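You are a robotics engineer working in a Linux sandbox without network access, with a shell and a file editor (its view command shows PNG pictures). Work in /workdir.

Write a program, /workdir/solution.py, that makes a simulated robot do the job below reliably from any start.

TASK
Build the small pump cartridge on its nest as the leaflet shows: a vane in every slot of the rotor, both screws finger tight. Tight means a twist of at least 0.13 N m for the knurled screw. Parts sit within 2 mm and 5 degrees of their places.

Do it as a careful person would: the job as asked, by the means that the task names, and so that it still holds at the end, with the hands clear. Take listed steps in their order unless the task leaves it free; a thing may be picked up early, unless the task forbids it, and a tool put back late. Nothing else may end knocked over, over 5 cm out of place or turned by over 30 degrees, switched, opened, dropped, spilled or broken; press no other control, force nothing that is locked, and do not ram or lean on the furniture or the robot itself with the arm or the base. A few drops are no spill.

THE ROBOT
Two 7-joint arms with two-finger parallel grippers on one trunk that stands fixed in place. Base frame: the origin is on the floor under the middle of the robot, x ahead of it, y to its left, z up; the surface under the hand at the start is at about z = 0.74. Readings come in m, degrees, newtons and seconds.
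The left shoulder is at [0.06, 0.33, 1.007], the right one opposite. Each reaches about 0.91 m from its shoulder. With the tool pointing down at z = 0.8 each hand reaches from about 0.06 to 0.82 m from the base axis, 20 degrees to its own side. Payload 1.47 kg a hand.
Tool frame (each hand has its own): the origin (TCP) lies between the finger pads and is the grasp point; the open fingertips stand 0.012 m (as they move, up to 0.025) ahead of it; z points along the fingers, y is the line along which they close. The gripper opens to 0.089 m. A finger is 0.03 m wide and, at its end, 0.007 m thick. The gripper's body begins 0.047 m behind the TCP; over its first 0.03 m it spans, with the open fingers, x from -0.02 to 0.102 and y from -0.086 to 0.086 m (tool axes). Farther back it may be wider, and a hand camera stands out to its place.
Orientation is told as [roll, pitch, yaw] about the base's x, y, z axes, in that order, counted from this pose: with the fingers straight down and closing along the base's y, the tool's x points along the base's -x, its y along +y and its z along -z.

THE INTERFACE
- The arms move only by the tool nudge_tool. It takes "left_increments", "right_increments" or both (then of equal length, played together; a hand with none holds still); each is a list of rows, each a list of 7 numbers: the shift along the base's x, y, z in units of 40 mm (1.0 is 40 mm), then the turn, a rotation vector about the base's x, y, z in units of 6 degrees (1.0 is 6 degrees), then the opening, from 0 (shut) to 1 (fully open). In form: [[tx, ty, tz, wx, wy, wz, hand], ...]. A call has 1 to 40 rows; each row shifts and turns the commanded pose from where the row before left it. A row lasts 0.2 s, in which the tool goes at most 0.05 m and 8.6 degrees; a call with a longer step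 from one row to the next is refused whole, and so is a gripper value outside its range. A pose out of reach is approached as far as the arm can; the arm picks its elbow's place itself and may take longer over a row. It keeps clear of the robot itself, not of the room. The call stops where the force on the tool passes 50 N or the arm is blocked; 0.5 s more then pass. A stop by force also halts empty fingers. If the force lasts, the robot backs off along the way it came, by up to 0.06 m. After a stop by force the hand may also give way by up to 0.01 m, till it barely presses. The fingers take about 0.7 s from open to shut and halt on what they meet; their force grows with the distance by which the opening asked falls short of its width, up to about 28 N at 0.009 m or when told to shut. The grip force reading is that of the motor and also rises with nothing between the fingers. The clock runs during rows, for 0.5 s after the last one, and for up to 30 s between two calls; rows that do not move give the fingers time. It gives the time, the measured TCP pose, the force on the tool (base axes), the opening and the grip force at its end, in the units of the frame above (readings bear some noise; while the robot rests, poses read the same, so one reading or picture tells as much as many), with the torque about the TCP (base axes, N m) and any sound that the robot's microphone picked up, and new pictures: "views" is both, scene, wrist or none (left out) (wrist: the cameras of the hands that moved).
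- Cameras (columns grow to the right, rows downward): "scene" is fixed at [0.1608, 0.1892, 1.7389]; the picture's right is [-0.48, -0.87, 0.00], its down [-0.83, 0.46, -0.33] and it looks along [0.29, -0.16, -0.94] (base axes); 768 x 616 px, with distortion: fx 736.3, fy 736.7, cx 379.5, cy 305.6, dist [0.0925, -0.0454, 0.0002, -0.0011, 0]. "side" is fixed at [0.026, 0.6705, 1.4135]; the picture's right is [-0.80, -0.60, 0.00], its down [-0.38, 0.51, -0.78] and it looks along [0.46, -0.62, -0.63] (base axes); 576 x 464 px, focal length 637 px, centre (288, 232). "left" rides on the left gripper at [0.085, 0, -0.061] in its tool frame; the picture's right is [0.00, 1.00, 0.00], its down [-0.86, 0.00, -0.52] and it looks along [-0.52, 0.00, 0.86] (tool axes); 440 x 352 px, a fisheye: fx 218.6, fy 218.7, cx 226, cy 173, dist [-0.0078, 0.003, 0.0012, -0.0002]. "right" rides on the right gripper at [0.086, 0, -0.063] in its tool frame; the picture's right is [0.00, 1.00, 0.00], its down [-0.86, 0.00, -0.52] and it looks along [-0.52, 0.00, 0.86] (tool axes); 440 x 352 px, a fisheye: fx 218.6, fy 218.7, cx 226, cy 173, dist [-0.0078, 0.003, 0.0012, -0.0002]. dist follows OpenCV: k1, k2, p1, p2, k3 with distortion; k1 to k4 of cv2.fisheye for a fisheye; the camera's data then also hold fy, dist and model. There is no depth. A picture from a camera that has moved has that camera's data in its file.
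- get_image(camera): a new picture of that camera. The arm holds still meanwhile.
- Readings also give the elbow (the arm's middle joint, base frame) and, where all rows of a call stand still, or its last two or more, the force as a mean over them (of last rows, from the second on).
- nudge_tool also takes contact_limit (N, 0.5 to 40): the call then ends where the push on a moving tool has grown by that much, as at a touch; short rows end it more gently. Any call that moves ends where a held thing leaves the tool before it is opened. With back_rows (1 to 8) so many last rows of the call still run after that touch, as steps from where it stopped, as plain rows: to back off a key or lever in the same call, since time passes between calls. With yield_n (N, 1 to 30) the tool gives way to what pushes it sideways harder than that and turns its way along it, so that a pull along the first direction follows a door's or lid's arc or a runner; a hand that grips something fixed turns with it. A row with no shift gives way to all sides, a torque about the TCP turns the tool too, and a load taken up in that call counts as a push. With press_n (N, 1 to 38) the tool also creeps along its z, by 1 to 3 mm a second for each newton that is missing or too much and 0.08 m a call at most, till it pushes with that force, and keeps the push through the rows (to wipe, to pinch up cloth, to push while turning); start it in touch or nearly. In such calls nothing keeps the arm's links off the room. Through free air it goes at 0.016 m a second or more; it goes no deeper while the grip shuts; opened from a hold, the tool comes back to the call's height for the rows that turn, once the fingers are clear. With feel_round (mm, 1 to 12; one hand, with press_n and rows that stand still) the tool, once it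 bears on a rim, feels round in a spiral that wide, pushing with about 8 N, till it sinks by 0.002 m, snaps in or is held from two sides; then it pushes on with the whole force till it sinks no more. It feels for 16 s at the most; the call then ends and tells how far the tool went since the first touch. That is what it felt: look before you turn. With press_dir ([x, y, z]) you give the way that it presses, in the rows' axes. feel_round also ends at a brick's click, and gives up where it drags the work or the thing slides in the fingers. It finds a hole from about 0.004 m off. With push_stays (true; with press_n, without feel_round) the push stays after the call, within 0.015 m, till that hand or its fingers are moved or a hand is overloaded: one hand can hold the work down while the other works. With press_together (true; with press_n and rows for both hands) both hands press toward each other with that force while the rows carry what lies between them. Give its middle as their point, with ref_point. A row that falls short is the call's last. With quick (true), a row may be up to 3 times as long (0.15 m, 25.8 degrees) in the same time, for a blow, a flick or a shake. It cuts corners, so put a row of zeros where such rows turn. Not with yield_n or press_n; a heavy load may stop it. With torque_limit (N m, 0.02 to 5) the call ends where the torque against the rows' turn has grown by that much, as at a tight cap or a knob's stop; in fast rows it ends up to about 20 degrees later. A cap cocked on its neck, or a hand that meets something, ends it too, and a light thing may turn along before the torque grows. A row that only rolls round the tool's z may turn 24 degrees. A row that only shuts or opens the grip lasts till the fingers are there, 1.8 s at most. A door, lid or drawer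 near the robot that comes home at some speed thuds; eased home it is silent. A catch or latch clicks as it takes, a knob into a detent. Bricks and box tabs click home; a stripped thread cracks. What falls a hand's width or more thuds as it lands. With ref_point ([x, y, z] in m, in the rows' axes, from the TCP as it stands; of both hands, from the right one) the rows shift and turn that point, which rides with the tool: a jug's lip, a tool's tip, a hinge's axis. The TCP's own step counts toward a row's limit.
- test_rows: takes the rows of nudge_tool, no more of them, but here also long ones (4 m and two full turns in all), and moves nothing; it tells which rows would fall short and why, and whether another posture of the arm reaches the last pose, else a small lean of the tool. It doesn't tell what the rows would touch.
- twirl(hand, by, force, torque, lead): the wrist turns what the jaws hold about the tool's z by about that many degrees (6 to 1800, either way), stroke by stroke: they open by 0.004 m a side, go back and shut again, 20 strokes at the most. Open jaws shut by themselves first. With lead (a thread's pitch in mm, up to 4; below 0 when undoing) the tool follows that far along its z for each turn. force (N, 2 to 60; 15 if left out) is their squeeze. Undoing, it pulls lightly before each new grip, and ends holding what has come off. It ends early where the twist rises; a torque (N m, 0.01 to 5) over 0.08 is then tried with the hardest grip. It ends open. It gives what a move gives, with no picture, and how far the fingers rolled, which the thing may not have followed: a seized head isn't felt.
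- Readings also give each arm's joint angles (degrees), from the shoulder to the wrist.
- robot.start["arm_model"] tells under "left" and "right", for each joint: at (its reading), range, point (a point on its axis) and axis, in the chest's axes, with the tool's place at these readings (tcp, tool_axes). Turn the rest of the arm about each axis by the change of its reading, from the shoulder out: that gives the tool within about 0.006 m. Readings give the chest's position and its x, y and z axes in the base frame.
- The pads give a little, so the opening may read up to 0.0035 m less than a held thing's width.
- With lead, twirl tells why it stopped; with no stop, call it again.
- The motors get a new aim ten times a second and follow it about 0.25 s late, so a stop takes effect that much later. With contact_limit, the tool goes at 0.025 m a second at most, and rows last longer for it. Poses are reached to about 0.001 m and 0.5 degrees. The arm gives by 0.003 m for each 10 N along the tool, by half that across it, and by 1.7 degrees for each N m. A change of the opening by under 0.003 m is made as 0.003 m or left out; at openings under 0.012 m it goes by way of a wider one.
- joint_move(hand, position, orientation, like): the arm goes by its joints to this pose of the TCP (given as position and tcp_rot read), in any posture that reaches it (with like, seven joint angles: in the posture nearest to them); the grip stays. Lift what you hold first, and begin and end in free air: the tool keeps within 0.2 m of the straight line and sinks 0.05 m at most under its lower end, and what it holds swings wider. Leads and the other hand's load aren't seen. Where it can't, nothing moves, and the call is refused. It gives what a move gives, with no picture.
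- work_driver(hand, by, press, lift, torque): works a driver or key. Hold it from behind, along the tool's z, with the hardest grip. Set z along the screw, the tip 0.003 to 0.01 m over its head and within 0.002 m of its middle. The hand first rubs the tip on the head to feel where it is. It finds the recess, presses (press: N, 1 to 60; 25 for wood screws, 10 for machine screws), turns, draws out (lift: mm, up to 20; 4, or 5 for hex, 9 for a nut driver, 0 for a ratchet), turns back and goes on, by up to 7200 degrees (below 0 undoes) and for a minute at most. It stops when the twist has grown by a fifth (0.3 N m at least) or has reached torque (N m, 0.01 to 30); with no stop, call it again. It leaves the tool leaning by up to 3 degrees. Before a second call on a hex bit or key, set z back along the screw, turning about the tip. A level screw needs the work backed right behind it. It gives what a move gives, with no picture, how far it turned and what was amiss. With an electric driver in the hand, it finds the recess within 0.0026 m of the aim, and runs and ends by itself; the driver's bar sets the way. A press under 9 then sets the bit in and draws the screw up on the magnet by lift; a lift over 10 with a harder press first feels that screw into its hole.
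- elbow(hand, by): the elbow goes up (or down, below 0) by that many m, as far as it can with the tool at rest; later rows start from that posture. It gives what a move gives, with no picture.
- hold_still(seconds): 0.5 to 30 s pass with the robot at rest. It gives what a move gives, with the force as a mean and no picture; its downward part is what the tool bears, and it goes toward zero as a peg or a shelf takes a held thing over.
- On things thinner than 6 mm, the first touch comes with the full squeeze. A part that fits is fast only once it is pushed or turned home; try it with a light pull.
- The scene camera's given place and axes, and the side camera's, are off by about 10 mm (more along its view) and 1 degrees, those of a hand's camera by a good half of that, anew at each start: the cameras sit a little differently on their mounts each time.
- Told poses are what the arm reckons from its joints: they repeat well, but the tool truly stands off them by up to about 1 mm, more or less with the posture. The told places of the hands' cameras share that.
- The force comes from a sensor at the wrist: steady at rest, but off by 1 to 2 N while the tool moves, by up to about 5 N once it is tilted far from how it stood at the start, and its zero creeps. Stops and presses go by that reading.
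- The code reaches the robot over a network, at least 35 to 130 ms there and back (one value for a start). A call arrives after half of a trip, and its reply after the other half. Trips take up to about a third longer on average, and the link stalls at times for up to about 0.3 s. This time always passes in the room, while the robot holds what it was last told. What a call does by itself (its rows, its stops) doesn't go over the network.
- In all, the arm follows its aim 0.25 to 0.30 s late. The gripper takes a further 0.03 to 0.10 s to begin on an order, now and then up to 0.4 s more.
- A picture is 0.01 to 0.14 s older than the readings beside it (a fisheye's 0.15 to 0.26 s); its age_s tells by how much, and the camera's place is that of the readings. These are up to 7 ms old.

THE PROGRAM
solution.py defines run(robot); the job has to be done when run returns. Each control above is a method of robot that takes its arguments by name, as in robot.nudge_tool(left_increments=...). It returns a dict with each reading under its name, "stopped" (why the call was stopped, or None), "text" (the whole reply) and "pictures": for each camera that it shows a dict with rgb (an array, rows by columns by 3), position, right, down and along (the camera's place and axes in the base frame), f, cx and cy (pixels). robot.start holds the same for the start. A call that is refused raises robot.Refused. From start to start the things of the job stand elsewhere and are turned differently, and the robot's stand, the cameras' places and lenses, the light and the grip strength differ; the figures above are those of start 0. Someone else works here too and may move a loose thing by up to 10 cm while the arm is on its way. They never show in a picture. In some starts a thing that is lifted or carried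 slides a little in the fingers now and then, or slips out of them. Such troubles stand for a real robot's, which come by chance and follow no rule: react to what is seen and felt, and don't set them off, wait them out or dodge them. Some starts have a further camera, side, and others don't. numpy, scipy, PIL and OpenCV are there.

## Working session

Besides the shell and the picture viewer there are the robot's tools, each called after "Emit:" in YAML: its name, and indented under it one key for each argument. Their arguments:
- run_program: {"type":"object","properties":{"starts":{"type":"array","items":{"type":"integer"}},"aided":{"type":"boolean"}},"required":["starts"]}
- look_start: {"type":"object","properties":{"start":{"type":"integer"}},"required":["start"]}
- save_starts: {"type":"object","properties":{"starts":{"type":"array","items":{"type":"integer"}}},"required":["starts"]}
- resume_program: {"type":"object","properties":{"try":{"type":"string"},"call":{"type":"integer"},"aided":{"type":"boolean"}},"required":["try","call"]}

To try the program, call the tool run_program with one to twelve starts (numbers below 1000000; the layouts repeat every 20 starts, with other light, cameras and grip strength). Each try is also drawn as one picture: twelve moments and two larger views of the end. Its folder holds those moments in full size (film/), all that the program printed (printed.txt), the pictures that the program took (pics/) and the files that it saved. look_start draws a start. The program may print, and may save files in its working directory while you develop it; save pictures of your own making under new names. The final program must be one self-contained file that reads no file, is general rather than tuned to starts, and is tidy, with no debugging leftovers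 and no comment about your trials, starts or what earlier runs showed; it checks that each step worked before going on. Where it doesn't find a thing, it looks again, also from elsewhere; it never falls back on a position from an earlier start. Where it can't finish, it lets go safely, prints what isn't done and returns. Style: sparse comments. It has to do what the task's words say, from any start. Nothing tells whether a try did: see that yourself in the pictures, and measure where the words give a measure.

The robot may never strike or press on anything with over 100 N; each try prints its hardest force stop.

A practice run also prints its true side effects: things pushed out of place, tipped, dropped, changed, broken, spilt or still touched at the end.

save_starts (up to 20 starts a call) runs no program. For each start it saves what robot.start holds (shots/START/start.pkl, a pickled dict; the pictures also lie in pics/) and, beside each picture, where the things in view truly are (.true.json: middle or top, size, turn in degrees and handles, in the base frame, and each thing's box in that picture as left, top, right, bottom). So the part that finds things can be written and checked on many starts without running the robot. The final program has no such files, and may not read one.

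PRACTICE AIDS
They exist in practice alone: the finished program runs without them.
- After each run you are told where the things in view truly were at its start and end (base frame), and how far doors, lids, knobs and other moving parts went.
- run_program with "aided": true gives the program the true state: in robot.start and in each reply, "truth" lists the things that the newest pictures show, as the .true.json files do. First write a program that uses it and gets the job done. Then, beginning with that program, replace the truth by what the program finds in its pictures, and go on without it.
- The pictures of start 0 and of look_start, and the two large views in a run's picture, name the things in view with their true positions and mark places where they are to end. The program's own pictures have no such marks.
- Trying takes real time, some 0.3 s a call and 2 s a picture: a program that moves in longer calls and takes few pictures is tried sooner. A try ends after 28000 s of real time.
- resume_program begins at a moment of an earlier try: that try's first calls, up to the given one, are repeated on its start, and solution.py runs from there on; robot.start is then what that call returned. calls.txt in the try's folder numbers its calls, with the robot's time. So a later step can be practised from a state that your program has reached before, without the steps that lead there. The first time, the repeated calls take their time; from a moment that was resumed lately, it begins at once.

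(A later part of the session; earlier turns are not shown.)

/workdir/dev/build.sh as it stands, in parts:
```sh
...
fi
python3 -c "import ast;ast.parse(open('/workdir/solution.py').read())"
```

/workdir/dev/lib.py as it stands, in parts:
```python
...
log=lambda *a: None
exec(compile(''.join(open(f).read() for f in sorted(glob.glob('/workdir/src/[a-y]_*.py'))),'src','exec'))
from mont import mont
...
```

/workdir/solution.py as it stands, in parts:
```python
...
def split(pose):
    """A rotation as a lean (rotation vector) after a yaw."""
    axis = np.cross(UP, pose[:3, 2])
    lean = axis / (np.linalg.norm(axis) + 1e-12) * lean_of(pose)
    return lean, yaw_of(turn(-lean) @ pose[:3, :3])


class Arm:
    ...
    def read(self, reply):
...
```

```bash
cd /workdir && sed -n 1,430p src/e_cell.py
```

```text
# ---------------------------------------------------------------- the cell

TRAYS = {"vane tray": ((38, 88), 13), "pin tray": ((78, 25), 23)}
BENCH_CENTRE, BENCH_REACH = (570, 70), (280, 500)
LEVEL = (0.05, 0.02, 0.02)
SEEN, GLIMPSED, SURE = 0.45, 0.35, 0.38


def near_yaw(pose, like, period):
    return flat(*pose[:3, 3], yaw_of(like) + wrap(yaw_of(pose) - yaw_of(like), period))


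class Cell:
    def __init__(self, robot):
        self.robot = robot
        self.arms = [Arm(robot, "left"), Arm(robot, "right")]
        self.large = [Thing(name) for name in ("nest", "plate", "ring", "rotor", "cover", "vane tray", "pin tray")]
        self.nest, self.plate, self.ring, self.rotor, self.cover, self.vane_tray, self.pin_tray = self.large
        self.vanes = [Thing("vane", pocket, self.vane_tray) for pocket in VANE_POCKETS]
        self.dowels = [Thing("dowel", pocket, self.pin_tray) for pocket in DOWEL_POCKETS]
        self.screws = [Thing("screw", pocket, self.pin_tray) for pocket in SCREW_POCKETS]
        self.things = self.large + self.vanes + self.dowels + self.screws
        self.active, self.inspected, self.fitted, self.origin, self.area = None, [], [], None, None

    # ------------------------------------------------------------ getting about

    def placed(self):
        return [thing for thing in self.things if not thing.lost and thing.parent not in self.arms]

    def posts(self, *without):
        return np.array([post for thing in self.placed() if thing not in without for post in thing.posts()])

    def park(self, arm):
        arm.swing(flat(arm.shoulder[0] + 190, arm.shoulder[1] + arm.sign * 290, 1000, 180))
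        if arm is self.active:
            self.active = None

    def use(self, arm):
        if self.active not in (None, arm):
            self.park(self.active)
        self.active = arm
        if arm.nest is not None:
            self.nest.put(arm.nest)

    def nearest(self, pose, enough=40):
        """Takes the arm that reaches a pose the better; if both do it well enough, the one at work."""
        self.use(max(self.arms, key=lambda arm: min(arm.slack(pose), enough) + (arm is self.active)))
        return self.active

    def travel(self, arm, goal, opening=None):
        if not arm.load and (arm.twisted() or arm.aim[2, 3] > HIGH + 50):
            arm.swing(goal)
        for _ in range(2):
            if self.cross(arm, goal, opening):
                return
            log("STOP short", arm.miss(goal), arm.joints)
            arm.swing(goal)
        arm.barred.append(goal)
        raise Short(f"the {arm.side} hand did not get where it was sent")

    def cross(self, arm, goal, opening):
        """Up, across clear of everything, and down. A load is carried low, since what falls far bounces far."""
        points = hand_points(*sorted((arm.width, opening or arm.width)))[::3]
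        if arm.load:
            points = np.vstack([points, apply(arm.load.local, arm.load.kind.hull[::3])])
        posts, path, needs = self.posts(), [arm.aim], []
        for row in np.array(arm.rows_to([goal], 25 if arm.load else 12, 8)):
            path.append(frame(path[-1][:3, 3] + 40 * row[:3], turn(6 * row[3:6]) @ path[-1][:3, :3]))
        for pose in path:
            at = apply(pose, points)
            beside, above = gaps(at, posts)
            lowest = min(above[beside < 22].min(initial=1e3), at[:, 2].min() - TABLE - 26)
            needs.append(max(pose[2, 3] + (18 if arm.load else 10) - lowest, min(arm.aim[2, 3], goal[2, 3])))
        if arm.load:
            steps = np.arange(len(path))
            heights = (needs - 25 * np.maximum(np.abs(steps[:, None] - steps) - 0.5, 0)).max(1)
            path = [shifted(pose, UP * (height - pose[2, 3])) for pose, height in zip(path, heights)]
        else:
            path = [shifted(pose, UP * max(0, max(needs) - pose[2, 3])) for pose in (arm.aim, goal)]
        rows = arm.rows_to(path + [goal], 36 if arm.load else 40)
        if opening:
            for row in rows[len(arm.rows_to(path[:1], 40)):]:
                row[6] = opening / OPEN
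            arm.opening = opening
        stopped = arm.send(rows + arm.still(3))
        if not stopped and max(arm.miss(goal)) > 2:
            stopped = arm.go(goal, speed=20, rest=3)
        return not stopped and max(arm.miss(goal)) < 2.5

    # ------------------------------------------------------------ looking

    def survey(self):
        view = View(self.robot.get_image(camera="scene")["pictures"]["scene"])
        options = [search_blue(view, *TRAYS[thing.name], BENCH_CENTRE, BENCH_REACH) if thing.name in TRAYS
                   else search(view, thing.kind.shape, BENCH_CENTRE, BENCH_REACH, 1.6, count=4) for thing in self.large]
        best = max((choice for choice in itertools.product(*options)
                    if all(apart(a[1], b[1]) > 45 for a, b in itertools.combinations(choice, 2))),
                   key=lambda choice: sum(score for score, _ in choice))
        for thing, (_, pose) in zip(self.large, best):
            thing.put(pose)
        self.orient_pin_tray(view)
        log([(t.name, round(s, 2), t.pose[:2, 3].round().tolist(), round(yaw_of(t.pose))) for t, (s, p) in zip(self.large, best)])

    def orient_pin_tray(self, view):
        """The end with the black screw heads is the darker one."""
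        def brightness(pose):
            heads = np.vstack([apply(pose @ pocket, arc(4, 70, 8)[:, :3]) for pocket in SCREW_POCKETS])
            return view.sample(view.project(heads)[None]).max(2).mean()
        log("pin tray ends", brightness(self.pin_tray.pose), brightness(self.pin_tray.pose @ flat(yaw=180)))
        self.pin_tray.put(min((self.pin_tray.pose @ flat(yaw=yaw) for yaw in (0, 180)), key=brightness))

    def calibrate(self, arm):
        """Finds how the hand's camera sits on its mount, and the nest, from looks all round it."""
        self.use(arm)
        nest = self.nest.pose
        views, seen = [], []
        for winding, height, back, aside in ((180, 160, 30, 0), (270, 120, 0, 50), (330, 140, 0, -40), (225, 110, 0, -50),
                                             (130, 110, 10, 50), (80, 120, 60, 0), (35, 130, 0, 0)):
            heading = arm.heading(nest)
            spot = flat(*nest[:2, 3], TABLE + height, heading) @ flat(-back, aside)
            while arm.slack(spot) < 25:
                spot = shifted(spot, -polar(5, heading))
            spot = flat(*spot[:3, 3], arm.heading(spot) + arm.sign * winding)
            if arm.aim[2, 3] > HIGH + 50:
                arm.swing(spot)
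            arm.go(spot, rest=3)
            view = arm.look()
            _, guess = max((search(view, NEST, nest[:2, 3], 50, 1.4, TABLE + dz, yaw_of(nest) + np.arange(-8, 9, 2))[0]
                            for dz in range(-28, 29, 4)), key=lambda f: f[0])
            pose, share = fit([view], NEST, guess, (5, 5, 5, 1, 1, 2))
            if share > SEEN:
                views.append(view)
                seen.append(pose)
        if len(views) < 4:
            raise Lost(f"the {arm.side} camera does not find the nest")
        nest = flat(*np.mean([pose[:2, 3] for pose in seen], 0), TABLE, yaw_of(seen[0]))

        def locate(x, k):
            wobble = twist(x[9 + 6 * k:15 + 6 * k]) if len(x) > 9 else np.eye(4)
            return inverse(views[k].hand @ wobble @ arm.mount @ twist(x[:6])) @ nest @ flat(x[6], x[7], 0, x[8])

        def misfit(x):
            return np.concatenate([0.02 * x[:6]] + [untwist(inverse(locate(x, k)) @ inverse(view.pose) @ pose)
                                                    for k, (view, pose) in enumerate(zip(views, seen))])

        start = np.r_[least_squares(misfit, np.zeros(9), loss="soft_l1").x, np.zeros(6 * len(views))]
        x, share = refine([(view, NEST, lambda x, k=k: locate(x, k)) for k, view in enumerate(views)],
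                          [30] * 3 + [3] * 3 + [30, 30, 10] + ([0.5] * 3 + [0.12] * 3) * len(views), (3, 2, 1.5, 1.5), start)
        arm.mount = arm.mount @ twist(x[:6])
        arm.nest = nest @ flat(x[6], x[7], 0, x[8])
        correction = arm.nest[:3, 3] - self.nest.pose[:3, 3]
        for thing in self.large:
            thing.put(shifted(thing.pose, correction))
        self.nest.put(arm.nest)
        self.area = np.sort([thing.pose[:2, 3] for thing in self.large], 0)[[0, -1]]
        log("mount", x[:6], "nest", untwist(self.nest.pose)[[0, 1, 5]], round(share, 2), x[9:].reshape(-1, 6).std(0))

    def tell_apart(self):
        """Plate and cover have the same outline, and from afar glare can hide the rest; a close look decides."""
        view = self.overlook(self.plate.pose)
        plate, cover = (fit([view], shape, search(view, shape, self.plate.pose[:2, 3], 25, 1.0)[0][1], (3, 3, *LEVEL, 3))[1]
                        for shape in (PLATE, COVER))
        log("tell apart", plate, cover)
        if cover > max(plate, SEEN):
            self.plate.local, self.cover.local = self.cover.local, self.plate.local

    def set_up(self):
        for last in (False, True):
            for arm in self.arms:
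                self.park(arm)
            try:
                self.survey()
                for arm in self.arms[::-1]:
                    self.calibrate(arm)
                return self.tell_apart()
            except Lost:
                if last:
                    raise

    def measure(self, view, thing, leeway=1.0, turning=2.0):
        """Corrects the pose of a thing that is about where it is thought to be; tells how much of it was seen."""
        radii = (2, 1.5, 1.5) if leeway < 1 else (3, 2, 1.5, 1.5) if leeway < 2 else (4, 3, 2, 1.5, 1.5)
        pose, share = fit([view], thing.kind.shape, thing.pose, (leeway, leeway, *LEVEL, turning), radii)
        log("measure", thing.name, round(share, 2), untwist(inverse(thing.pose) @ pose)[[0, 1, 5]], untwist(inverse(self.nest.pose) @ pose)[[0, 1, 5]] if thing in self.fitted else "")
        if share > SEEN:
            thing.put(flat(*pose[:2, 3], thing.pose[2, 3], yaw_of(pose)), thing.parent)
        return share

    def locate(self, views, thing, reach, centre=None):
        """Finds a large thing that stands on the bench."""
        centre, shape = thing.pose[:2, 3] if centre is None else centre, thing.kind.shape
        view = min(views, key=lambda view: np.linalg.norm(view.project((*centre, TABLE)) - view.centre + (0, 70)))
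        guesses = (search_blue(view, *TRAYS[thing.name], centre, reach, count=1) if thing.name in TRAYS
                   else search(view, shape, centre, reach, 1.0 if reach < 60 else 1.3, count=3))
        fits = [fit(views, shape, guess, (3, 3, *LEVEL, 3)) for _, guess in guesses + [(0, thing.pose)] * (len(views) > 1)
                if all(apart(guess, other.pose) > 30 for other in self.large if other is not thing)]
        pose, share = max(fits, key=lambda f: f[1], default=(thing.pose, 0))
        pose = near_yaw(shifted(pose, UP * (TABLE - pose[2, 3])), thing.pose, shape.period)
        log("locate", thing.name, [round(g[0], 2) for g in guesses], [round(f[1], 2) for f in fits], untwist(inverse(thing.pose) @ pose)[[0, 1, 5]])
        if share > 0.5:
            thing.put(pose)
        return share > 0.5

    def overlook(self, pose, winding=180, height=140, beyond=45):
        """A look from above with a hand's camera."""
        arm = self.nearest(pose)
        heading = arm.heading(pose)
        spot = flat(*pose[:2, 3], TABLE + height, heading + arm.sign * winding) @ flat(beyond)
        while arm.slack(spot) < 20:
            spot = shifted(spot, -polar(5, heading))
        self.travel(arm, spot, OPEN)
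        return arm.look()

    def inspect(self, thing):
        """Looks for a large thing round its last place, from several sides if need be."""
        places = [(thing.pose, winding) for winding in (180, 90, 270)]
        if thing.name in TRAYS:
            places += [(flat(*place), 180) for place in self.grid(200, (0, 60))]
        for place, winding in places:
            if self.locate([self.overlook(place, winding)], thing, 130, place[:2, 3]):
                self.inspected.append(thing)
                return
        raise (Stuck if thing.name in TRAYS else Lost)(f"the {thing.name} is not to be seen")

    def on_bench(self, part):
        return part in self.large and part.pose[2, 3] < TABLE + 1 and lean_of(part.pose) < 1

    def spot(self, view, part, wary):
        """A last look at a part before it is gripped."""
        if self.on_bench(part):
            return self.locate([view], part, 40)
        if part.parent:
            return self.measure(view, part.parent, 3, 3) > SEEN and (self.measure(view, part, 0.7) > GLIMPSED or not wary)
        view.posts = self.posts(part)
        pose, score = fit_loose([view], part.kind.outline, part.pose, (1.5, 1.5, 0.02, 0.02, 0.02, 3))
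        log("spot", round(score, 2), untwist(pose @ inverse(part.pose))[5].round(1), apply(pose, part.kind.outline.middle) - apply(part.pose, part.kind.outline.middle))
        if score > SEEN:
            part.put(pose)
        return True

    def slot_brightness(self, slot):
        """The inside of a slot against the ring, seen from across the rotor, where an empty one is black."""
        arm, way = self.nearest(shifted(slot, UP * 80), 25), bearing(slot[:3, 3] - self.rotor.pose[:3, 3])
        eye = flat(*slot[:2, 3], TABLE + 120, way) @ flat(-80)
        self.travel(arm, next(hand for hand in (eye @ flat(yaw=yaw) @ flat(*-arm.mount[:2, 3]) for yaw in (0, 30, -30, 55, -55))
                              if arm.reaches(hand, -math.inf)), OPEN)
        view = arm.look()
        self.measure(view, self.rotor)
        inside = flat(*self.rotor.pose[:3, 3], way + wrap(yaw_of(self.rotor.pose) - way, 36))
        inside, ring = (np.median(view.sample(view.project(apply(inside, points))[None]).mean(2))
                        for points in (block((19.5, 25), (-0.4, 0.4), (24, 24), (6, 2, 1)), arc(37, 24, 20, span=(-50, 50))[:, :3]))
        log("slot", round(float(inside)), round(float(ring)), round(float(inside / ring), 2))
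        return inside / ring

    def in_hand(self, view, part):
        if part not in self.large:
            return
        local = inverse(view.pose) @ view.hand @ flat(*part.local[:3, 3] + UP * part.kind.height / 2)
        rest = flat(z=-part.kind.height / 2) @ frame(rotation=part.local[:3, :3])
        sights = [(view, part.kind.shape, lambda x: local @ twist(x) @ rest)]
        x, share = max((refine(sights, (0.04, 1, 4, 0.3, 2, 3), (4, 3, 2, 1.5, 1.5), (0, 0, -drop, 0, 0, 0))
                        for drop in (0, 3, 6, 9, 12)), key=lambda f: f[1])
        if share > 0.4:
            part.local = inverse(view.hand) @ view.pose @ local @ twist(x) @ rest
        log("held", part.name, round(share, 2), x, "y", part.local[1, 3].round(2))

    # ------------------------------------------------------------ handling

    def seats(self, part):
        """The free places for a part."""
        yaw = yaw_of(self.plate.local)
        if part is self.plate:
            return [Seat(self.nest, flat(0, 0, PLATE_TOP - 21.1, half), 45) for half in (0, 180)]
        if part is self.ring:
            return [Seat(self.nest, flat(0, 0, PLATE_TOP, yaw + half), 44) for half in (0, 180)]
        if part is self.cover:
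            return [Seat(self.nest, flat(0, 0, RING_TOP, yaw + half), 20) for half in (0, 180)]
        if part is self.rotor:
            return [Seat(self.nest, flat(0, 0, PLATE_TOP, slot), 24, TABLE + RING_TOP) for slot in range(0, 360, 36)]
        if part.name == "vane":
            seats = [Seat(self.rotor, flat(*polar(VANE_CIRCLE, slot), slot + half), 24, TABLE + RING_TOP)
                     for slot in range(0, 360, 36) for half in (0, 180)]
        else:
            host, angles, z, entry = ((self.plate, DOWEL_ANGLES, 12.1, 9) if part.name == "dowel"
                                      else (self.cover, SCREW_ANGLES, -24, 36))
            seats = [Seat(host, flat(*polar(HOLE_CIRCLE, angle)[:2], z, spin), entry)
                     for angle in angles for spin in range(0, 360, 30)]
        return [seat for seat in seats
                if all(apart(seat.pose, other.pose) > 6 for other in self.fitted if other.name == part.name)]

    def pockets(self, part):
        """The free pockets for a part in its tray."""
        tray, places = {"vane": (self.vane_tray, VANE_POCKETS), "dowel": (self.pin_tray, DOWEL_POCKETS),
                        "screw": (self.pin_tray, SCREW_POCKETS)}.get(part.name, (None, []))
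        return [Seat(tray, place, tray.kind.height - 5) for place in places
                if all(apart(other.local, place) > 6 for other in self.things if other.parent is tray and other is not part)]

    def grid(self, step, margin):
        """Places all over the part of the bench where the things were set out."""
        spans = (self.area + np.outer((-1, 1), margin)).T
        return block(*spans, (TABLE, TABLE), [int(np.ptp(span) / step) + 2 for span in spans] + [1])

    def spots(self, part, arm):
        """Roomy places on the bench for an arm to put a part, the best first, each with an arm that can take it on."""
        def slack(arm, point):
            return arm.slack(flat(*point[:2], TABLE + 120)) if np.hypot(*(point - arm.shoulder)[:2]) > 330 else 0

        takers = sorted(self.arms, key=lambda taker: -slack(taker, self.nest.pose[:3, 3]))
        takers = takers[:1 + (slack(takers[1], self.nest.pose[:3, 3]) > 15)]
        places = self.grid(45, (-25, 230))
        room = gaps(places, self.posts(part))[0].min(1)
        for k in np.argsort(0.15 * np.hypot(*(places - part.pose[:3, 3]).T[:2]) - np.minimum(room, 130)):
            if room[k] > sum(part.kind.bodies[0][2:5]) + 35 and slack(arm, places[k]) > 35:
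                yield from ((taker, places[k]) for taker in takers if slack(taker, places[k]) > 35)

    def stands(self, part):
        return [Seat(None, flat(*place, yaw), 0) for arm in self.arms
                for _, place in itertools.islice(self.spots(part, arm), 5) for yaw in range(0, 360, 30)]

    def berths(self, part, arm):
        """Places for a part as it lies, turned so that a hand has room to upend it."""
        points, posts = hand_points(10, 40), self.posts(part)
        for (taker, place), side in itertools.product(self.spots(part, arm), (90, -90)):
            way = taker.heading(flat(*place)) + side
            hand = low_hand(place + UP * 4 + polar(part.kind.height / 2 - 10, way), polar(1, way), 10)
            if (all(taker.reaches(shifted(hand, UP * lift), 25) for lift in (0, 80))
                    and all(np.linalg.norm(place - at) > 40 for at in part.sighted)
                    and self.room(apply(hand, points), posts) > 10):
                for half in (0,) if part.name == "screw" else (0, 180):
                    rotation = turn(UP * (way + half - bearing(part.pose[:3, 2]))) @ part.pose[:3, :3]
                    yield Seat(None, resting(part.kind, rotation, *place[:2], TABLE), 0)

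    def ways(self, part):
        """Grasps and the places that they can serve: first its seat, then steps on the way there."""
        lean = lean_of(part.pose)
        if self.on_bench(part) or part not in self.large and lean < 10:
            yield upright_grasps(part), self.seats(part)
        if part in self.large:
            yield upright_grasps(part), self.stands(part)
        elif not part.parent:
            if abs(lean - 88) < 10:
                yield upending_grasps(part), self.stands(part) if part.name == "vane" else self.seats(part)
            yield lifting_grasps(part), [seat for arm in self.arms for seat in itertools.islice(self.berths(part, arm), 8)]

    @property
    def back(self):
        """Where the free bench ends; the leaflet leans behind it."""
        return self.area[1, 0] + 90

    def room(self, points, posts):
        """The clearance of a hand from things and from the leaflet."""
        return min(clearance(points, posts), self.back - (points[:, 0] - 0.45 * (points[:, 2] - TABLE)).max())

    def plan(self, part):
        """The best arm, grasp and seat for a part."""
        posts, shapes = self.posts(part), functools.cache(hand_points)
        for grasps, seats in self.ways(part):
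            best = (math.inf, None)
            for grasp in sorted(grasps, key=lambda grasp: grasp.cost):
                if grasp.cost > best[0] - 3:
                    break
                pick, points = grasp.part @ grasp.hand, shapes(grasp.width, grasp.opening)
                arms = [arm for arm in self.arms if arm.reaches(pick) and arm.reaches(shifted(pick, UP * 80), 4)]
                room = self.room(apply(pick, points), posts) if arms else 0
                if room < 1:
                    continue
                cost = grasp.cost + 40 / room + sum(8 for miss in part.misses if np.abs(miss - pick).max() < 2)
                for seat in seats:
                    place = seat.pose @ grasp.hand
                    place = shifted(place, UP * max(0, seat.floor + 2 - lowest_finger(place, grasp.width)))
                    able = [arm for arm in arms if arm.reaches(place) and arm.reaches(shifted(place, UP * 60), 4)]
                    if not able or cost > best[0]:
                        continue
                    space = self.room(apply(place, points), posts)
                    for arm in able if space > 1 else ():
                        total = (cost + 20 / space + 60 / min(arm.slack(pick), arm.slack(place))
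                                 + 2 * (arm is not self.active) + abs(arm.winding(pick) - arm.winding(place)) / 120)
                        if seat.host is self.rotor:
                            total += self.slot_span(seat.pose)[1] - RING_BORE[1]
                        if total < best[0]:
                            best = (total, (arm, grasp, seat))
                            log_note = (arm.side, round(float(total), 1), 'w', grasp.width, 'lean', round(lean_of(pick)), round(lean_of(place)), 'room', round(float(room), 1), round(float(space), 1), 'wind', round(arm.winding(pick)), round(arm.winding(place)), seat.host and seat.host.name, seat.pose[:2, 3].round().tolist())
            if best[1]:
                log("plan", part.name, log_note)
                return best[1]
        raise Cramped(f"no hand can bring the {part.name} to its place")

    def slot_span(self, pose):
        """From the rotor's middle through a vane's place: the direction, and how far it is to the ring."""
        way = polar(1, bearing(pose[:3, 3] - self.rotor.pose[:3, 3]))
        bore = inverse(self.ring.pose @ flat(yaw=135))
        start, step = apply(bore, self.rotor.pose[:3, 3])[:2] / RING_BORE, (bore[:3, :3] @ way)[:2] / RING_BORE
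        return way, max(np.roots([step @ step, 2 * start @ step, start @ start - 1]).real)

    def pick(self, part):
        kind = part.kind
        if part.parent and part.parent not in self.inspected:
            self.inspect(part.parent)
        for attempt in range(5):
            arm, grasp, seat = self.plan(part)
            self.use(arm)
            part.put(grasp.part, part.parent)
            goal = part.pose @ grasp.hand
            way = part.pose[:3, 2] if part in self.large else UP
            depth = (part.hull @ way).max() - apply(goal, (0, 0, -fingertip(grasp.width))) @ way
            depth = max(depth, part.hull[:, 2].max() - lowest_finger(goal, grasp.width))
            self.travel(arm, shifted(goal, way * (depth + 25)), grasp.opening)
            if not self.spot(arm.look(), part, not attempt):
                self.inspect(part.parent or part)
                continue
            if alike(grasp.part, part.pose, 6, 6):
                break
        else:
            raise Lost(f"the {part.name} is not where it was seen")
        goal, unloaded = part.pose @ grasp.hand, arm.force[2]
        part.misses.append(goal)
        over = shifted(goal, way * (depth + 5))
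        arm.go(over, speed=15, rest=1)
        if grasp.opening - grasp.width < 8:
            arm.settle(over, 0.5)
        on_floor = lowest_finger(goal, grasp.width) < part.hull[:, 2].min() + 2
        touched = not arm.push(goal, 2 if on_floor else 3, 4)
        if touched and arm.pose[2, 3] > goal[2, 3] + (1.8 if on_floor else 2.5):
            raise Lost(f"the fingers met something at the {part.name}")
        if on_floor and (touched or arm.go(shifted(arm.aim, -UP * 4), speed=1, contact_limit=2.5)):
            log("floor", touched, arm.pose[2, 3] - goal[2, 3], arm.force)
            goal = shifted(goal, UP * (arm.pose[2, 3] - goal[2, 3]))
        arm.grip(0, 2)
```

```bash
cd /workdir && sed -n 431,831p src/e_cell.py; cat src/f_run.py
```

```text
        log("grip", round(arm.width, 1), arm.force, untwist(inverse(goal) @ arm.pose))
        if not max(grasp.width - 3.5, 2) < arm.width < grasp.width + 2:
            arm.grip(grasp.opening)
            raise Lost(f"the {part.name} is not in the fingers")
        self.origin = Seat(part.parent, part.local, part.parent.kind.height - 5 if part.parent else 0)
        part.local, part.parent = twist(untwist(inverse(arm.pose) @ goal) * (1, 0, 1, 0, 1, 0)) @ inverse(grasp.hand), arm
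        arm.load, arm.grasped, arm.gape = part, arm.width, grasp.opening
        arm.rise(self.origin.entry + 12, 6, 2)
        if part in self.large:
            self.in_hand(arm.look(), part)
        elif not self.origin.host and unloaded - arm.force[2] > 1.35:
            arm.lower(goal[2, 3], 2, 4)
            raise Lost(f"something else came up with the {part.name}")
        part.misses.pop()
        return arm, seat

    def mouth(self, view, part, seat):
        """Where a part has to be aimed, going by a fresh look at what takes it."""
        if seat.host not in (None, self.nest):
            self.measure(view, seat.host)
        pose = seat.pose
        if seat.floor > TABLE:
            self.measure(view, self.ring)
            if part is self.rotor:
                return flat(*self.ring.pose[:2, 3], pose[2, 3], yaw_of(pose))
            way, span = self.slot_span(pose)
            return shifted(pose, way * (min((SLOT_ROOT + span) / 2, VANE_CIRCLE + 0.8) - VANE_CIRCLE))
        return pose

    def gauge(self, arm, part, seat):
        """Touches the flat beside a hole, to learn how far the part hangs out of the fingers."""
        beside = shifted(seat.pose, UP * seat.entry + 0.3 * (seat.host.pose - seat.pose)[:3, 3] * (1, 1, 0))
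        arm.go(shifted(beside, UP * 14) @ inverse(part.local), speed=10)
        arm.push(shifted(beside, -UP * 4) @ inverse(part.local), 1.5, 4)
        log("gauge", part.pose[2, 3] - beside[2, 3])
        part.put(shifted(part.pose, UP * (beside[2, 3] - 0.3 - part.pose[2, 3])), arm)
        arm.rise(6)

    def peck(self, arm, part, mouth, entry):
        """Finds a hole by light touches all round it; rubbing would turn a part that is held by one corner."""
        for radius, angle in [(0, 0), *itertools.product((1.3, 2.5), range(0, 360, 45))]:
            place = shifted(mouth, polar(radius, angle))
            arm.go(shifted(arm.aim, UP * 2), shifted(place, UP * (entry + 2)) @ inverse(part.local), speed=2, rest=1)
            arm.go(shifted(arm.aim, -UP * 5.5), speed=0.7, contact_limit=3)
            log("peck", radius, angle, (part.pose - mouth)[:3, 3], arm.force)
            if part.pose[2, 3] < mouth[2, 3] + entry - 1.2:
                return place
        raise Stuck(f"the {part.name} does not find its hole")

    def insert(self, arm, part, seat):
        """Brings a held part into its seat, as deep as the fingers can go."""
        def hand(pose, height):
            return shifted(pose, UP * height) @ inverse(part.local)

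        self.travel(arm, hand(seat.pose, seat.entry + 14))
        for attempt in range(4):
            view = arm.look()
            self.in_hand(view, part)
            mouth = self.mouth(view, part, seat)
            if seat.host is self.plate:
                self.gauge(arm, part, seat)
            depth = max(seat.floor + 1 - lowest_finger(hand(mouth, 0), arm.width), 0)
            end = hand(mouth, depth or 3)[2, 3]
            leeway = 12 if part.name == "screw" or seat.host in (None, self.pin_tray) else 2.5
            over = hand(mouth, seat.entry + 2)
            if arm.push(over, 3, 4):
                arm.settle(over)
            log("over", untwist(inverse(mouth) @ part.pose)[[0, 1, 2, 5]], arm.force)
            if seat.host is self.plate and lean_of(over) > 26:
                mouth = self.peck(arm, part, mouth, seat.entry)
            if part is self.rotor and arm.push(hand(mouth, seat.entry - 2), 1, 9):
                mouth = seat.pose
            if arm.push(hand(mouth, max(seat.entry - 5, depth or 3)), 1, 9):
                arm.lower(end, 2, 8)
            log("down", attempt, untwist(inverse(mouth) @ part.pose)[[0, 1, 2, 5]], arm.force)
            if attempt and arm.pose[2, 3] > end + leeway:
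                arm.feel(2 + attempt)
                log("felt", untwist(inverse(mouth) @ part.pose)[[0, 1, 2, 5]], arm.force)
            if arm.pose[2, 3] < end + leeway:
                break
            arm.rise(hand(mouth, seat.entry + 14)[2, 3] - arm.pose[2, 3], 6, 0)
            arm.go(hand(seat.pose, seat.entry + 14), speed=6, rest=3)
        else:
            raise Stuck(f"the {part.name} does not go in")
        if seat.host is self.rotor:
            self.root_vane(arm, part)
        elif seat.host is self.nest and part is not self.rotor and not attempt:
            arm.settle(hand(seat.pose, part.pose[2, 3] - seat.pose[2, 3]))
        if not depth:
            arm.lower(hand(mouth, -2)[2, 3], 1.5, 5)
        log("seated", untwist(inverse(seat.pose) @ part.pose)[[0, 1, 2, 5]], arm.force)

    def root_vane(self, arm, vane):
        """Turns the rotor true by the vane, and slides the vane to the root of its slot."""
        middle = flat(*self.rotor.pose[:2, 3])
        way = self.slot_span(vane.pose)[0]
        error = wrap(bearing(way) - yaw_of(self.nest.pose), 36)
        if abs(error) > 1.5:
            steps = [middle @ flat(yaw=-error * share) @ inverse(middle) for share in (0.25, 0.5, 0.75, 1)]
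            arm.go(*[step @ arm.aim for step in steps], speed=1.5, contact_limit=8)
            self.rotor.put(middle @ flat(yaw=-wrap(yaw_of(self.rotor.local), 36)) @ inverse(middle) @ self.rotor.pose, self.nest)
            log("turned", error, arm.force)
            way = self.slot_span(vane.pose)[0]
        if self.slot_span(vane.pose)[1] > VANE_CIRCLE + 7:
            log("root from", apart(vane.pose, self.rotor.pose), "camera outside" if arm.pose[:3, 0] @ way < 0 else "camera inside")
            arm.go(shifted(arm.aim, -5 * way), speed=0.7, contact_limit=3)
            log("root at", apart(vane.pose, self.rotor.pose), arm.force @ way)

    def tamp(self, arm):
        """Presses on the rotor with the fingers shut, and tells whether all under them is flush with it."""
        arm.grip(0)
        arm.lower(arm.pose[2, 3] - lowest_finger(arm.pose, 0) + TABLE + RING_TOP - 2, 1.5, 10)
        return lowest_finger(arm.pose, 0) < TABLE + RING_TOP + 2

    def release(self, arm, part, seat):
        arm.load = None
        arm.grip(arm.gape, 2)
        part.local, part.parent = seat.local, seat.host
        depth = part.hull[:, 2].max() - lowest_finger(arm.pose, arm.width)
        if seat.floor > TABLE:
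            depth = part.kind.height - part.kind.tip
            arm.grip(0)
            if arm.width > 2:
                log("stuck", arm.width)
                arm.grip(arm.gape)
                arm.rise(depth + 8)
                if not self.tamp(arm):
                    raise Lost(f"the {part.name} sticks out")
            arm.opening = arm.gape
        arm.rise(depth + 25, 10, 3)

    def verify(self, arm, part):
        if part.name in ("vane", "screw"):
            return
        view, seat = arm.look(), part.pose
        if part is self.rotor:
            part.put(search(view, ROTOR, seat[:2, 3], 1, 0.7, seat[2, 3], yaw_of(seat) + np.arange(-18, 18, 2))[0][1], self.nest)
        if self.measure(view, part) < (SEEN if part in self.large else GLIMPSED) or apart(part.pose, seat) > 2.5:
            raise Lost(f"the {part.name} does not sit right")
        if part.name == "dowel":
            self.measure(view, self.plate)

    def advance(self, part):
        """Takes a part to its seat, or a step on the way there."""
        arm, seat = self.pick(part)
        try:
            self.insert(arm, part, seat)
        except Stuck as trouble:
            log("TROUBLE", trouble)
            seat = self.origin
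            self.insert(arm, part, seat)
        self.release(arm, part, seat)
        if seat.host is None:
            part.lost = True
        elif seat is not self.origin:
            self.fitted.append(part)
            self.verify(arm, part)
        log("truth", told_truth(self.robot, part.pose))

    def lose(self, part):
        """Lets go of what may be left in the fingers, and backs off."""
        arm = self.active
        if arm.load:
            arm.load = None
            arm.grip(arm.gape, 8)
        part.put(part.pose)
        part.lost = True
        if part in self.fitted:
            self.fitted.remove(part)

    def check_dowels(self):
        """Puts back any dowel that a falling ring has knocked out."""
        views = [self.overlook(self.nest.pose, winding, 125, 10) for winding in (135, 225)]
        for dowel in self.dowels:
            if max(self.measure(view, dowel) for view in views) < SEEN:
                self.lose(dowel)
        self.build_all(self.dowels)

    def build(self, part):
        for _ in range(16):
            try:
                if part.lost:
                    self.hunt(part)
                    if part is self.ring and self.on_bench(part):
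                        self.check_dowels()
                if part not in self.fitted:
                    self.advance(part)
                if part in self.fitted:
                    return
            except Lost as trouble:
                log("TROUBLE", trouble)
                self.lose(part)
            except Short as trouble:
                log("TROUBLE", trouble)
                if self.active.load:
                    raise
            except Cramped:
                if part.parent or part in self.large:
                    raise
                with contextlib.suppress(Short):
                    self.drag(part)
        raise Stuck(f"the {part.name} could not be fitted")

    def build_all(self, parts):
        """Fits parts of a kind; one that cannot be got at waits until the others are out of the way."""
        waiting, failures = [part for part in parts if part not in self.fitted], 0
        while waiting:
            part = waiting.pop(0)
            try:
                self.build(part)
                failures = 0
            except Stuck as trouble:
                log("TROUBLE postponed", trouble)
                waiting.append(part)
                failures += 1
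                if failures >= len(waiting) or self.active.load:
                    raise

    def tighten(self, screw):
        """Runs a screw down until it is tight; the height of its head tells that it has gone all the way."""
        arm = self.nearest(shifted(screw.pose, UP * 100), 25)

        def hand(tip):
            return flat(*screw.pose[:2, 3], TABLE + tip + fingertip(0), arm.heading(screw.pose) + 180)

        def twirl(by):
            self.travel(arm, hand(SCREW_TOP + 16), screw.kind.opening)
            if not arm.push(hand(SCREW_TOP - 8.5), 3, 4):
                raise Trouble("the fingers met something at a screw")
            stopped = arm.twirl(by, TIGHT)
            log("twirl", arm.reply["fingers rolled"], stopped)
            arm.grip(screw.kind.opening)
            arm.rise(22, 10)
            return stopped or ""

        for _ in range(3):
            tight = any("torque asked" in twirl(1080) for _ in range(4))
            self.travel(arm, hand(SCREW_TOP + 14), 0.001)
            arm.go(hand(SCREW_TOP - 5), speed=1, contact_limit=3)
            head = arm.pose[2, 3] - fingertip(0) - TABLE
            log("head top", head)
            arm.rise(12)
            if tight and abs(head - SCREW_TOP) < 1.5:
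                return
            if tight:
                twirl(-540)
        raise Trouble("a screw does not get tight")

    # ------------------------------------------------------------ parts that have fallen

    def way_out(self, part):
        """The arm, the hand on top of a part, and the shift that takes the part where it has the most room."""
        hull, posts, points = part.hull, self.posts(part), hand_points(0, 0)
        weight = apply(part.pose, UP * (58 if part.name == "screw" else part.kind.height / 2))
        firm = hull[np.hypot(*(hull - weight).T[:2]) < 13]
        walls, top = posts[posts[:, 6] > hull[:, 2].min() + 2], firm[firm[:, 2] > firm[:, 2].max() - 1.5].mean(0)

        def gap(shift):
            return np.maximum(*gaps(hull + shift, walls)).min()

        def room(hand, shift=0):
            return min(self.room(apply(hand, points) + shift, posts), 5)

        shifts = [(min(gaps(hull + shift, walls)[0].min(), 35) - 0.05 * np.hypot(*(top + shift)[:2] - self.area.mean(0)), shift)
                  for shift in (polar(length, way) for length in (20, 40, 60) for way in range(0, 360, 10))
                  if all(gap(shift * share) > min(gap(0), 1) - 0.6 for share in np.linspace(0, 1, 13))]
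        hands = [(0.15 * abs(tilt) + 0.2 * abs(x) + 0.5 * abs(y), pads(*top, closing, tilt, 0) @ flat(-x, y))
                 for closing in range(0, 360, 15) for y in (0, -4, 4) for sign in (-1, 1)
                 for tilt, x in sign * np.array([(0, 3), (0, 9), (0, 12), (10, 13), (22, 13), (7, -12), (15, -12)])]
        hands = [(3 * room(hand) - cost + min(arm.slack(hand), 60) / 30 + (arm is self.active), arm, hand)
                 for cost, hand in hands for arm in self.arms if arm.reaches(hand) and room(hand) > 1]
        options = [(merit + gain, arm, hand, shift) for merit, arm, hand in hands for gain, shift in shifts]
        for _, arm, hand, shift in sorted(options, key=lambda option: -option[0])[:3000]:
            if arm.reaches(shifted(hand, shift)) and all(room(hand, shift * share / 8) > 1 for share in range(1, 9)):
                log("way out", arm.side, shift, "room", room(hand), "lean", lean_of(hand), "at", apply(inverse(hand), top))
                return arm, hand, shift
        raise Stuck(f"no hand can get at the {part.name}")

    def drag(self, part):
        """Draws a part out of a tight place, under the tips of the shut fingers."""
        arm, hand, shift = self.way_out(part)
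        self.use(arm)
        self.travel(arm, shifted(hand, UP * 25), 0.001)
        arm.go(shifted(hand, UP * 12), speed=8, rest=1)
        if arm.go(shifted(hand, -UP * 4), speed=1, contact_limit=2.5):
            log("touch", arm.pose[2, 3] - hand[2, 3], arm.force)
            arm.rise(-1.6)
            log("press", arm.pose[2, 3] - hand[2, 3], arm.force)
            arm.go(shifted(arm.aim, shift), speed=3, contact_limit=12)
            log("dragged", (arm.pose - hand)[:3, 3], arm.force)
        arm.rise(25)
        part.lost = True

    def recognise(self, views, part, centre, reach):
        """The poses that a part may have near a place, each with its score and its seat if it is in one."""
        kind, shape, posts = part.kind, part.kind.outline, self.posts()
        for view in views:
            for thing in self.placed():
                view.posts = self.posts(thing)
                view.discount(thing.kind.outline, thing.pose)
            view.posts = posts
        stack = Stack(views, centre[:2, 3], reach, 1.5 if part in self.large else 1.0)
        heights = ground(stack.grid.reshape(-1, 3), posts).reshape(stack.grid.shape[:2]).round(1)
        level, leaning = RESTS.get(part.name, DISC_RESTS)
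        guesses = [(*fit_loose(views, shape, centre @ frame(-shape.middle), FREE), False)]
        for height in np.unique(heights):
            top = cv2.erode((heights == height).astype(np.uint8), np.ones((int(9 / stack.step),) * 2))
            for rest in level + leaning if top.any() else ():
                overhang = 7 if rest in level else 7 + max(shape.radius, kind.height / 2)
                allowed = cv2.dilate(top, np.ones((2 * int(overhang / stack.step) + 1,) * 2)) > 0
                period = shape.period if not any(rest) else 180 if rest in level and 90 in rest else 360
                rotation = turn((rest[0], 0, 0)) @ turn(UP * rest[1])
                poses = stack.search(shape, resting(kind, rotation, 0, 0, height), period, allowed,
                                     *((3, 24) if rest in level and part not in self.large else (8, 8)))
                guesses += [(*fit_loose(views, shape, pose, HELD, (2.5,)), rest in level) for pose in poses
                            if part in self.large or np.maximum(*gaps(apply(pose, kind.hull), posts)).min() > -4]
        found = []
        for guess, _, is_level in sorted(guesses, key=lambda guess: -guess[1])[:30]:
            if part in self.large and not is_level:
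                guess = fit_loose(views, shape, guess, FREE)[0]
                guess = max((guess @ flat(yaw=spin) for spin in range(0, shape.period, 4)),
                            key=lambda pose: evidence(views, shape, pose))
            for (spread, credit), slide in itertools.product(((FREE, 0.9), (HELD, 1.0))[:1 + is_level],
                                                             (-2.5, 2.5) if part.name == "dowel" else (0,)):
                pose, score = fit_loose(views, shape, guess @ flat(z=slide), spread)
                hull = apply(pose, kind.hull)
                borne = (hull[:, 2].min() > TABLE - 4 and free_by(hull, posts).min() < 5 if part in self.large
                         else can_rest(hull, posts))
                if borne and pose[0, 3] < self.back:
                    found.append((credit * score, pose, None))
        seats = [] if part.name == "vane" else self.seats(part)
        for seat in self.pockets(part) + seats[::1 if part in self.large else 12]:
            if apart(seat.pose, centre) < 1.4 * reach:
                spins = range(-18, 18, 6) if part is self.rotor else (0,)
                pose, score = max((fit_loose(views, shape, seat.pose @ flat(yaw=spin), (0.7, 0.7, *LEVEL, 2))
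                                   for spin in spins), key=lambda f: f[1])
                found.append((1.1 * score, pose, seat))
        found = [(score - 0.04 * sum(np.linalg.norm(apply(pose, shape.middle) - at) < 3 for at in part.sighted), pose, seat)
                 for score, pose, seat in found]
        return sorted(found, key=lambda f: -f[0])

    def look_for(self, part, centre, reach, windings):
        stand = flat(*np.clip(centre[:2, 3], *(self.area + ((-40, -150), (10, 150)))), TABLE)
        if self.active and self.active.winding(self.active.pose) > 180:
            windings = windings[::-1]
        views = [self.overlook(stand, winding, 125, 10) for winding in windings]
        for thing in self.large[1:]:
            if self.on_bench(thing) and not thing.lost and apart(thing.pose, centre) < reach + thing.kind.shape.radius:
                self.locate(views, thing, 30)
        found = self.recognise(views, part, centre, reach)
        log("look_for", centre[:2, 3], [(round(s, 2), (apply(p, part.kind.outline.middle) - UP * TABLE).round().tolist(), round(lean_of(p)), bool(t)) for s, p, t in found[:3]])
        return found

    def slot_taken(self, vane):
        """The slot into which a vane has fallen by itself, if it has."""
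        seat = min(self.seats(vane), key=lambda seat: apart(seat.pose, vane.pose))
        if apart(seat.pose, vane.pose) > 20 or self.slot_brightness(seat.pose) < 0.37:
            return None
        arm, way = self.active, bearing(seat.pose[:3, 3] - self.rotor.pose[:3, 3])
        self.travel(arm, min((pads(*self.rotor.pose[:3, 3] + polar(12, way) + UP * 40, way + side, 0, 0) for side in (90, -90)),
                             key=lambda hand: abs(arm.winding(hand) - 180)), 0.001)
        flush = self.tamp(arm)
        log("slot taken", flush, lowest_finger(arm.pose, 0) - TABLE)
        arm.rise(30, 10)
        return seat if flush else None

    def sighting(self, part, centre, doubts):
        """The best guess at a part near a place; what is doubtful gets a closer look, once."""
        middle = frame(part.kind.outline.middle)
        found, earlier = self.look_for(part, centre, 125, (45, 135, 225, 315)), len(doubts)
        if not found or found[0][0] < 0.6:
            if part.name == "vane" and apart(centre, part.pose) < 20 and (seat := self.slot_taken(part)):
                return 1.0, seat.pose, seat
            for score, pose, _ in found:
                if score > 0.3 and len(doubts) < earlier + 3 and all(apart(pose @ middle, other) > 15 for other in doubts):
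                    doubts.append(pose @ middle)
            found = [(min(0.8 * score, SURE), pose, seat) for score, pose, seat in found]
            for doubt in doubts[earlier:]:
                found += self.look_for(part, doubt, 30, (30, 100, 180, 260, 330))
        return max(found, key=lambda f: f[0], default=(0, None, None))

    def hunt(self, part):
        """Finds a part round the place where it was last, or else anywhere on the bench."""
        last, doubts = part.pose @ frame(part.kind.outline.middle), []
        best = (min(0.27 + 0.03 * part.guesses, SURE), None, None)
        for centre in [last] + sorted((flat(*place) for place in self.grid(200, (0, 60))), key=lambda pose: apart(pose, last)):
            best = max(best, self.sighting(part, centre, doubts), key=lambda f: f[0])
            if best[0] > SURE:
                break
        else:
            part.guesses += 1
        _, pose, seat = best
        if pose is None:
            raise Stuck(f"the {part.name} is nowhere to be seen")
        part.sighted.append(apply(pose, part.kind.outline.middle))
        part.put(pose, seat and seat.host)
        part.put(max(end_for_end(part), key=lambda pose: pose[2, 2]), part.parent)
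        part.lost = False
        if seat and seat.host.name not in TRAYS:
            self.fitted.append(part)
        log("found", [(t["centre"], t["yaw"], t["tilt"]) for t in self.robot.last.get("truth", []) if part.name in t["name"] and np.hypot(*(1000 * np.array(t["centre"][:2]) - apply(part.pose, part.kind.outline.middle)[:2])) < 12])


# ---------------------------------------------------------------- the job

def let_go(cell):
    """Sets down what is still held, and takes the hands away."""
    arm = cell.active
    if arm and arm.load:
        part = arm.load
        arm.load = None
        _, place = next(cell.spots(part, arm), (None, None))
        if place is not None:
            cell.travel(arm, shifted(arm.aim, place + UP * 40 - part.pose[:3, 3]))
        arm.lower(arm.aim[2, 3] + TABLE - 3 - part.hull[:, 2].min(), 3, 4)
        arm.grip(arm.gape, 4)
    if arm:
        cell.park(arm)


def run(robot):
    cell = Cell(robot)
    steps = [("find the parts", cell.set_up),
             ("fit the port plate", lambda: cell.build(cell.plate)),
             ("fit the dowels", lambda: cell.build_all(cell.dowels)),
             ("fit the ring", lambda: cell.build(cell.ring)),
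             ("fit the rotor", lambda: cell.build(cell.rotor)),
             ("fit the vanes", lambda: cell.build_all(cell.vanes)),
             ("fit the cover", lambda: cell.build(cell.cover)),
             ("put in the screws", lambda: cell.build_all(cell.screws)),
             ("tighten the screws", lambda: [cell.tighten(screw) for screw in cell.screws + cell.screws[:1]])]
    try:
        while steps:
            steps[0][1]()
            steps.pop(0)
        print("The cartridge is built and both screws are tight.")
    except (Trouble, robot.Refused) as trouble:
        log("TROUBLE stopped", trouble)
        print(f"Stopped: {trouble}. Not done: {', '.join(name for name, _ in steps)}.")
    try:
        let_go(cell)
    except (Trouble, robot.Refused) as trouble:
        print(f"The hands may not be clear: {trouble}.")
```

```bash
cd /workdir && cat dev/harness.py | head -80; cat dev/stress.py
```

```text
# ==== dev harness
import pickle as _pk, traceback as _tb, time as _tm, base64 as _b64, zlib as _zl
class _Log:
    def __init__(s, r):
        s._r = r; s.start = r.start; s.Refused = r.Refused; s.log = [('start', {}, s._pack(r.start))]; s.last = r.start; s.states = {}
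    def _pack(s, rep):
        out = dict(rep)
        out['pictures'] = {c: {**p, 'rgb': cv2.imencode('.png', np.asarray(p['rgb']))[1].tobytes()} for c, p in (rep.get('pictures') or {}).items()}
        return out
    def __getattr__(s, name):
        f = getattr(s._r, name)
        def call(**kw):
            if len(s.log) > globals().get('MAXCALLS', 1500): raise RuntimeError('dev cap on calls')
            rep = f(**kw)
            s.last = rep
            s.log.append((name, kw, s._pack(rep)))
            if rep.get('stopped') and 'as was asked' not in rep['stopped'] and 'sank' not in rep['stopped']: log('   STOP', rep['stopped'])
            return rep
        return call
def told_truth(r, pose):
    ts = [t for t in (r.last.get('truth') or []) if np.hypot(*(1000 * np.array(t['centre'][:2]) - pose[:2, 3])) < 8]
    return [(t['name'].split()[-1], t['centre'], t['yaw'], t['tilt']) for t in ts]
class _P(_pk.Pickler):
    def persistent_id(s, o):
        if isinstance(o, _Log): return 'robot'
        if isinstance(o, Kind): return 'kind:' + o.name
        if isinstance(o, type) and o.__name__ in ('Cell', 'Arm', 'Thing', 'Seat'): return 'class:' + o.__name__
        if isinstance(o, dict) and 'text' in o: return 'reply'
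    def reducer_override(s, o):
        if type(o).__name__ in ('Cell', 'Arm', 'Thing', 'Seat'): return object.__new__, (type(o),), o.__dict__
        return NotImplemented
def snapshot(cell):
    import io; f = io.BytesIO(); _P(f).dump(cell); return f.getvalue()
def restore(robot, blob):
    import io
    class U(_pk.Unpickler):
        def persistent_load(s, i):
            return robot if i == 'robot' else robot.start if i == 'reply' else KINDS[i[5:]] if i.startswith('kind:') else globals()[i[6:]]
    return U(io.BytesIO(blob)).load()
def resumed(robot):
    c = restore(robot, _zl.decompress(_b64.b64decode(STATE)))
    for t in c.things: t.__dict__.setdefault('lost', False); t.__dict__.setdefault('misses', []); t.__dict__.setdefault('sighted', [])
    for a in c.arms: a.__dict__.setdefault('gape', 14); a.__dict__.setdefault('joints', np.array(robot.start.get(a.side + '_joint angles', [0] * 7), float))
    if not hasattr(c, 'area'): c.area = AREA
    return c
_lines = []; _robot = None
def log(*a):
    import io; f = io.StringIO(); print(f'{(len(_robot.log) - 1 + globals().get("CALL0", 0)) if _robot else 0:4d}', *a, file=f); _lines.append(f.getvalue())
def _checkpoint(name):
    f = getattr(Cell, name)
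    def g(self, *a, **k):
        _robot.states[len(_robot.log) - 1 + globals().get("CALL0", 0)] = snapshot(self); log('#', name, *[getattr(x, 'name', '') for x in a], 't', _robot.last.get('time'))
        return f(self, *a, **k)
    setattr(Cell, name, g)
for _n in ('advance', 'hunt', 'tighten'):
    if hasattr(Cell, _n): _checkpoint(_n)
_run = run
def run(robot):
    global _robot
    r = _robot = _Log(robot); t0 = _tm.time(); np.set_printoptions(suppress=True, linewidth=200, precision=2)
    try: _run(r)
    except Exception: log(_tb.format_exc()); print(_tb.format_exc()[-600:])
    finally:
        _pk.dump(r.log, open('log.pkl', 'wb')); _pk.dump(r.states, open('states.pkl', 'wb')); open('log.txt', 'w').write(''.join(_lines))
        print(''.join(l[:110].rstrip() + '\n' for l in _lines if 'TROUBLE' in l or 'STOP' in l and 'twist' not in l)[-700:], 'real', round(_tm.time() - t0), 'cpu', round(_tm.process_time()))

MAXCALLS = 1800
CHANCE = {"vane": 0.15, "dowel": 0.35, "screw": 0.45}; LARGE = 0.25; SEED = 1
_cross = Cell.cross; _rng = None; _drops = collections.Counter()
def _dropping_cross(self, arm, goal, opening):
    global _rng
    if _rng is None: _rng = np.random.default_rng(int(abs(self.plate.pose[:2, 3].sum()) * 1000) + SEED)
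    part = arm.load
    if not part or _drops[id(part)] >= 1 or _rng.random() > CHANCE.get(part.name, LARGE): return _cross(self, arm, goal, opening)
    _drops[id(part)] += 1
    def send(rows, **o):
        del arm.send
        rows = [list(r) for r in rows + arm.still(3)]; k = int(_rng.integers(0, min(len(rows) - 4, 36)))
        rows = rows[:k + 3]
        for r in rows[k:]: r[6] = min(1, (arm.grasped + 6) / OPEN)
        arm.load = None; arm.send(rows); arm.load = part
        log("# drop", part.name, k, (part.pose[:3, 3] - UP * TABLE).round())
        raise Lost(f"the {part.name} slipped out (test)")
    arm.send = send
    return _cross(self, arm, goal, opening)
Cell.cross = _dropping_cross
```

```bash
cd /workdir && cat > dev/final.py <<'E'
"""Makes the final solution.py from src/: no logging."""
import ast, glob, re, sys, collections
text = "".join(open(f).read() for f in sorted(glob.glob("/workdir/src/[a-y]_*.py")))
lines = [l for l in text.split("\n") if not re.match(r"\s*(log\(|log_note\b)", l)]
text = "\n".join(lines)
tree = ast.parse(text)
for node in ast.walk(tree):
    if isinstance(node, ast.ExceptHandler) and node.name:
        if not any(isinstance(n, ast.Name) and n.id == node.name for b in node.body for n in ast.walk(b)):
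            lines[node.lineno - 1] = lines[node.lineno - 1].replace(f" as {node.name}:", ":")
text = "\n".join(lines).rstrip("\n") + "\n"
tree = ast.parse(text)
out = sys.argv[1] if len(sys.argv) > 1 else "/workdir/solution.py"
open(out, "w").write(text)
# checks
loads = collections.Counter()
for n in ast.walk(tree):
    if isinstance(n, ast.Name) and isinstance(n.ctx, ast.Load): loads[n.id] += 1
    if isinstance(n, ast.Attribute) and isinstance(n.ctx, ast.Load): loads[n.attr] += 1
for n in ast.walk(tree):
    if isinstance(n, (ast.FunctionDef, ast.ClassDef)) and not loads[n.name] and not n.name.startswith("__") and n.name != "run":
        print("unused def", n.name)
    if isinstance(n, ast.Attribute) and isinstance(n.ctx, ast.Store) and not loads[n.attr]:
        print("unused attr", n.attr, n.lineno)
    if isinstance(n, ast.FunctionDef):
        st = {m.id for m in ast.walk(n) if isinstance(m, ast.Name) and isinstance(m.ctx, ast.Store)} | {a.arg for a in n.args.args}
        ld = {m.id for m in ast.walk(n) if isinstance(m, ast.Name) and isinstance(m.ctx, ast.Load)}
        for v in st - ld - {"_", "self"}:
            print("unused local", n.name, v)
for n in tree.body:
    if isinstance(n, ast.Assign):
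        for m in ast.walk(n):
            if isinstance(m, ast.Name) and isinstance(m.ctx, ast.Store) and not loads[m.id]:
                print("unused global", m.id)
    if isinstance(n, (ast.Import, ast.ImportFrom)):
        for a in n.names:
            if not loads[a.asname or a.name]: print("unused import", a.name)
import builtins
defined = {m.id for m in ast.walk(tree) if isinstance(m, ast.Name) and isinstance(m.ctx, ast.Store)} | {m.arg for m in ast.walk(tree) if isinstance(m, ast.arg)} \
    | {m.name for m in ast.walk(tree) if isinstance(m, (ast.FunctionDef, ast.ClassDef, ast.ExceptHandler))} \
    | {a.asname or a.name for m in ast.walk(tree) if isinstance(m, (ast.Import, ast.ImportFrom)) for a in m.names} | set(dir(builtins))
for m in ast.walk(tree):
    if isinstance(m, ast.Name) and m.id not in defined: print("undefined", m.id, m.lineno)
for k, l in enumerate(text.split("\n"), 1):
    if len(l) > 125: print("long", k, len(l))
print(len(text.split("\n")), "lines")
E
python3 dev/final.py /tmp/final_try.py; awk '{ if (length($0)>120) c++ } END {print c, "over 120"}' /tmp/final_try.py
```

```text
unused local pick kind
long 1153 128
long 1159 132
long 1425 129
long 1457 129
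long 1577 128
long 1668 128
long 1693 127
1749 lines
23 over 120
```

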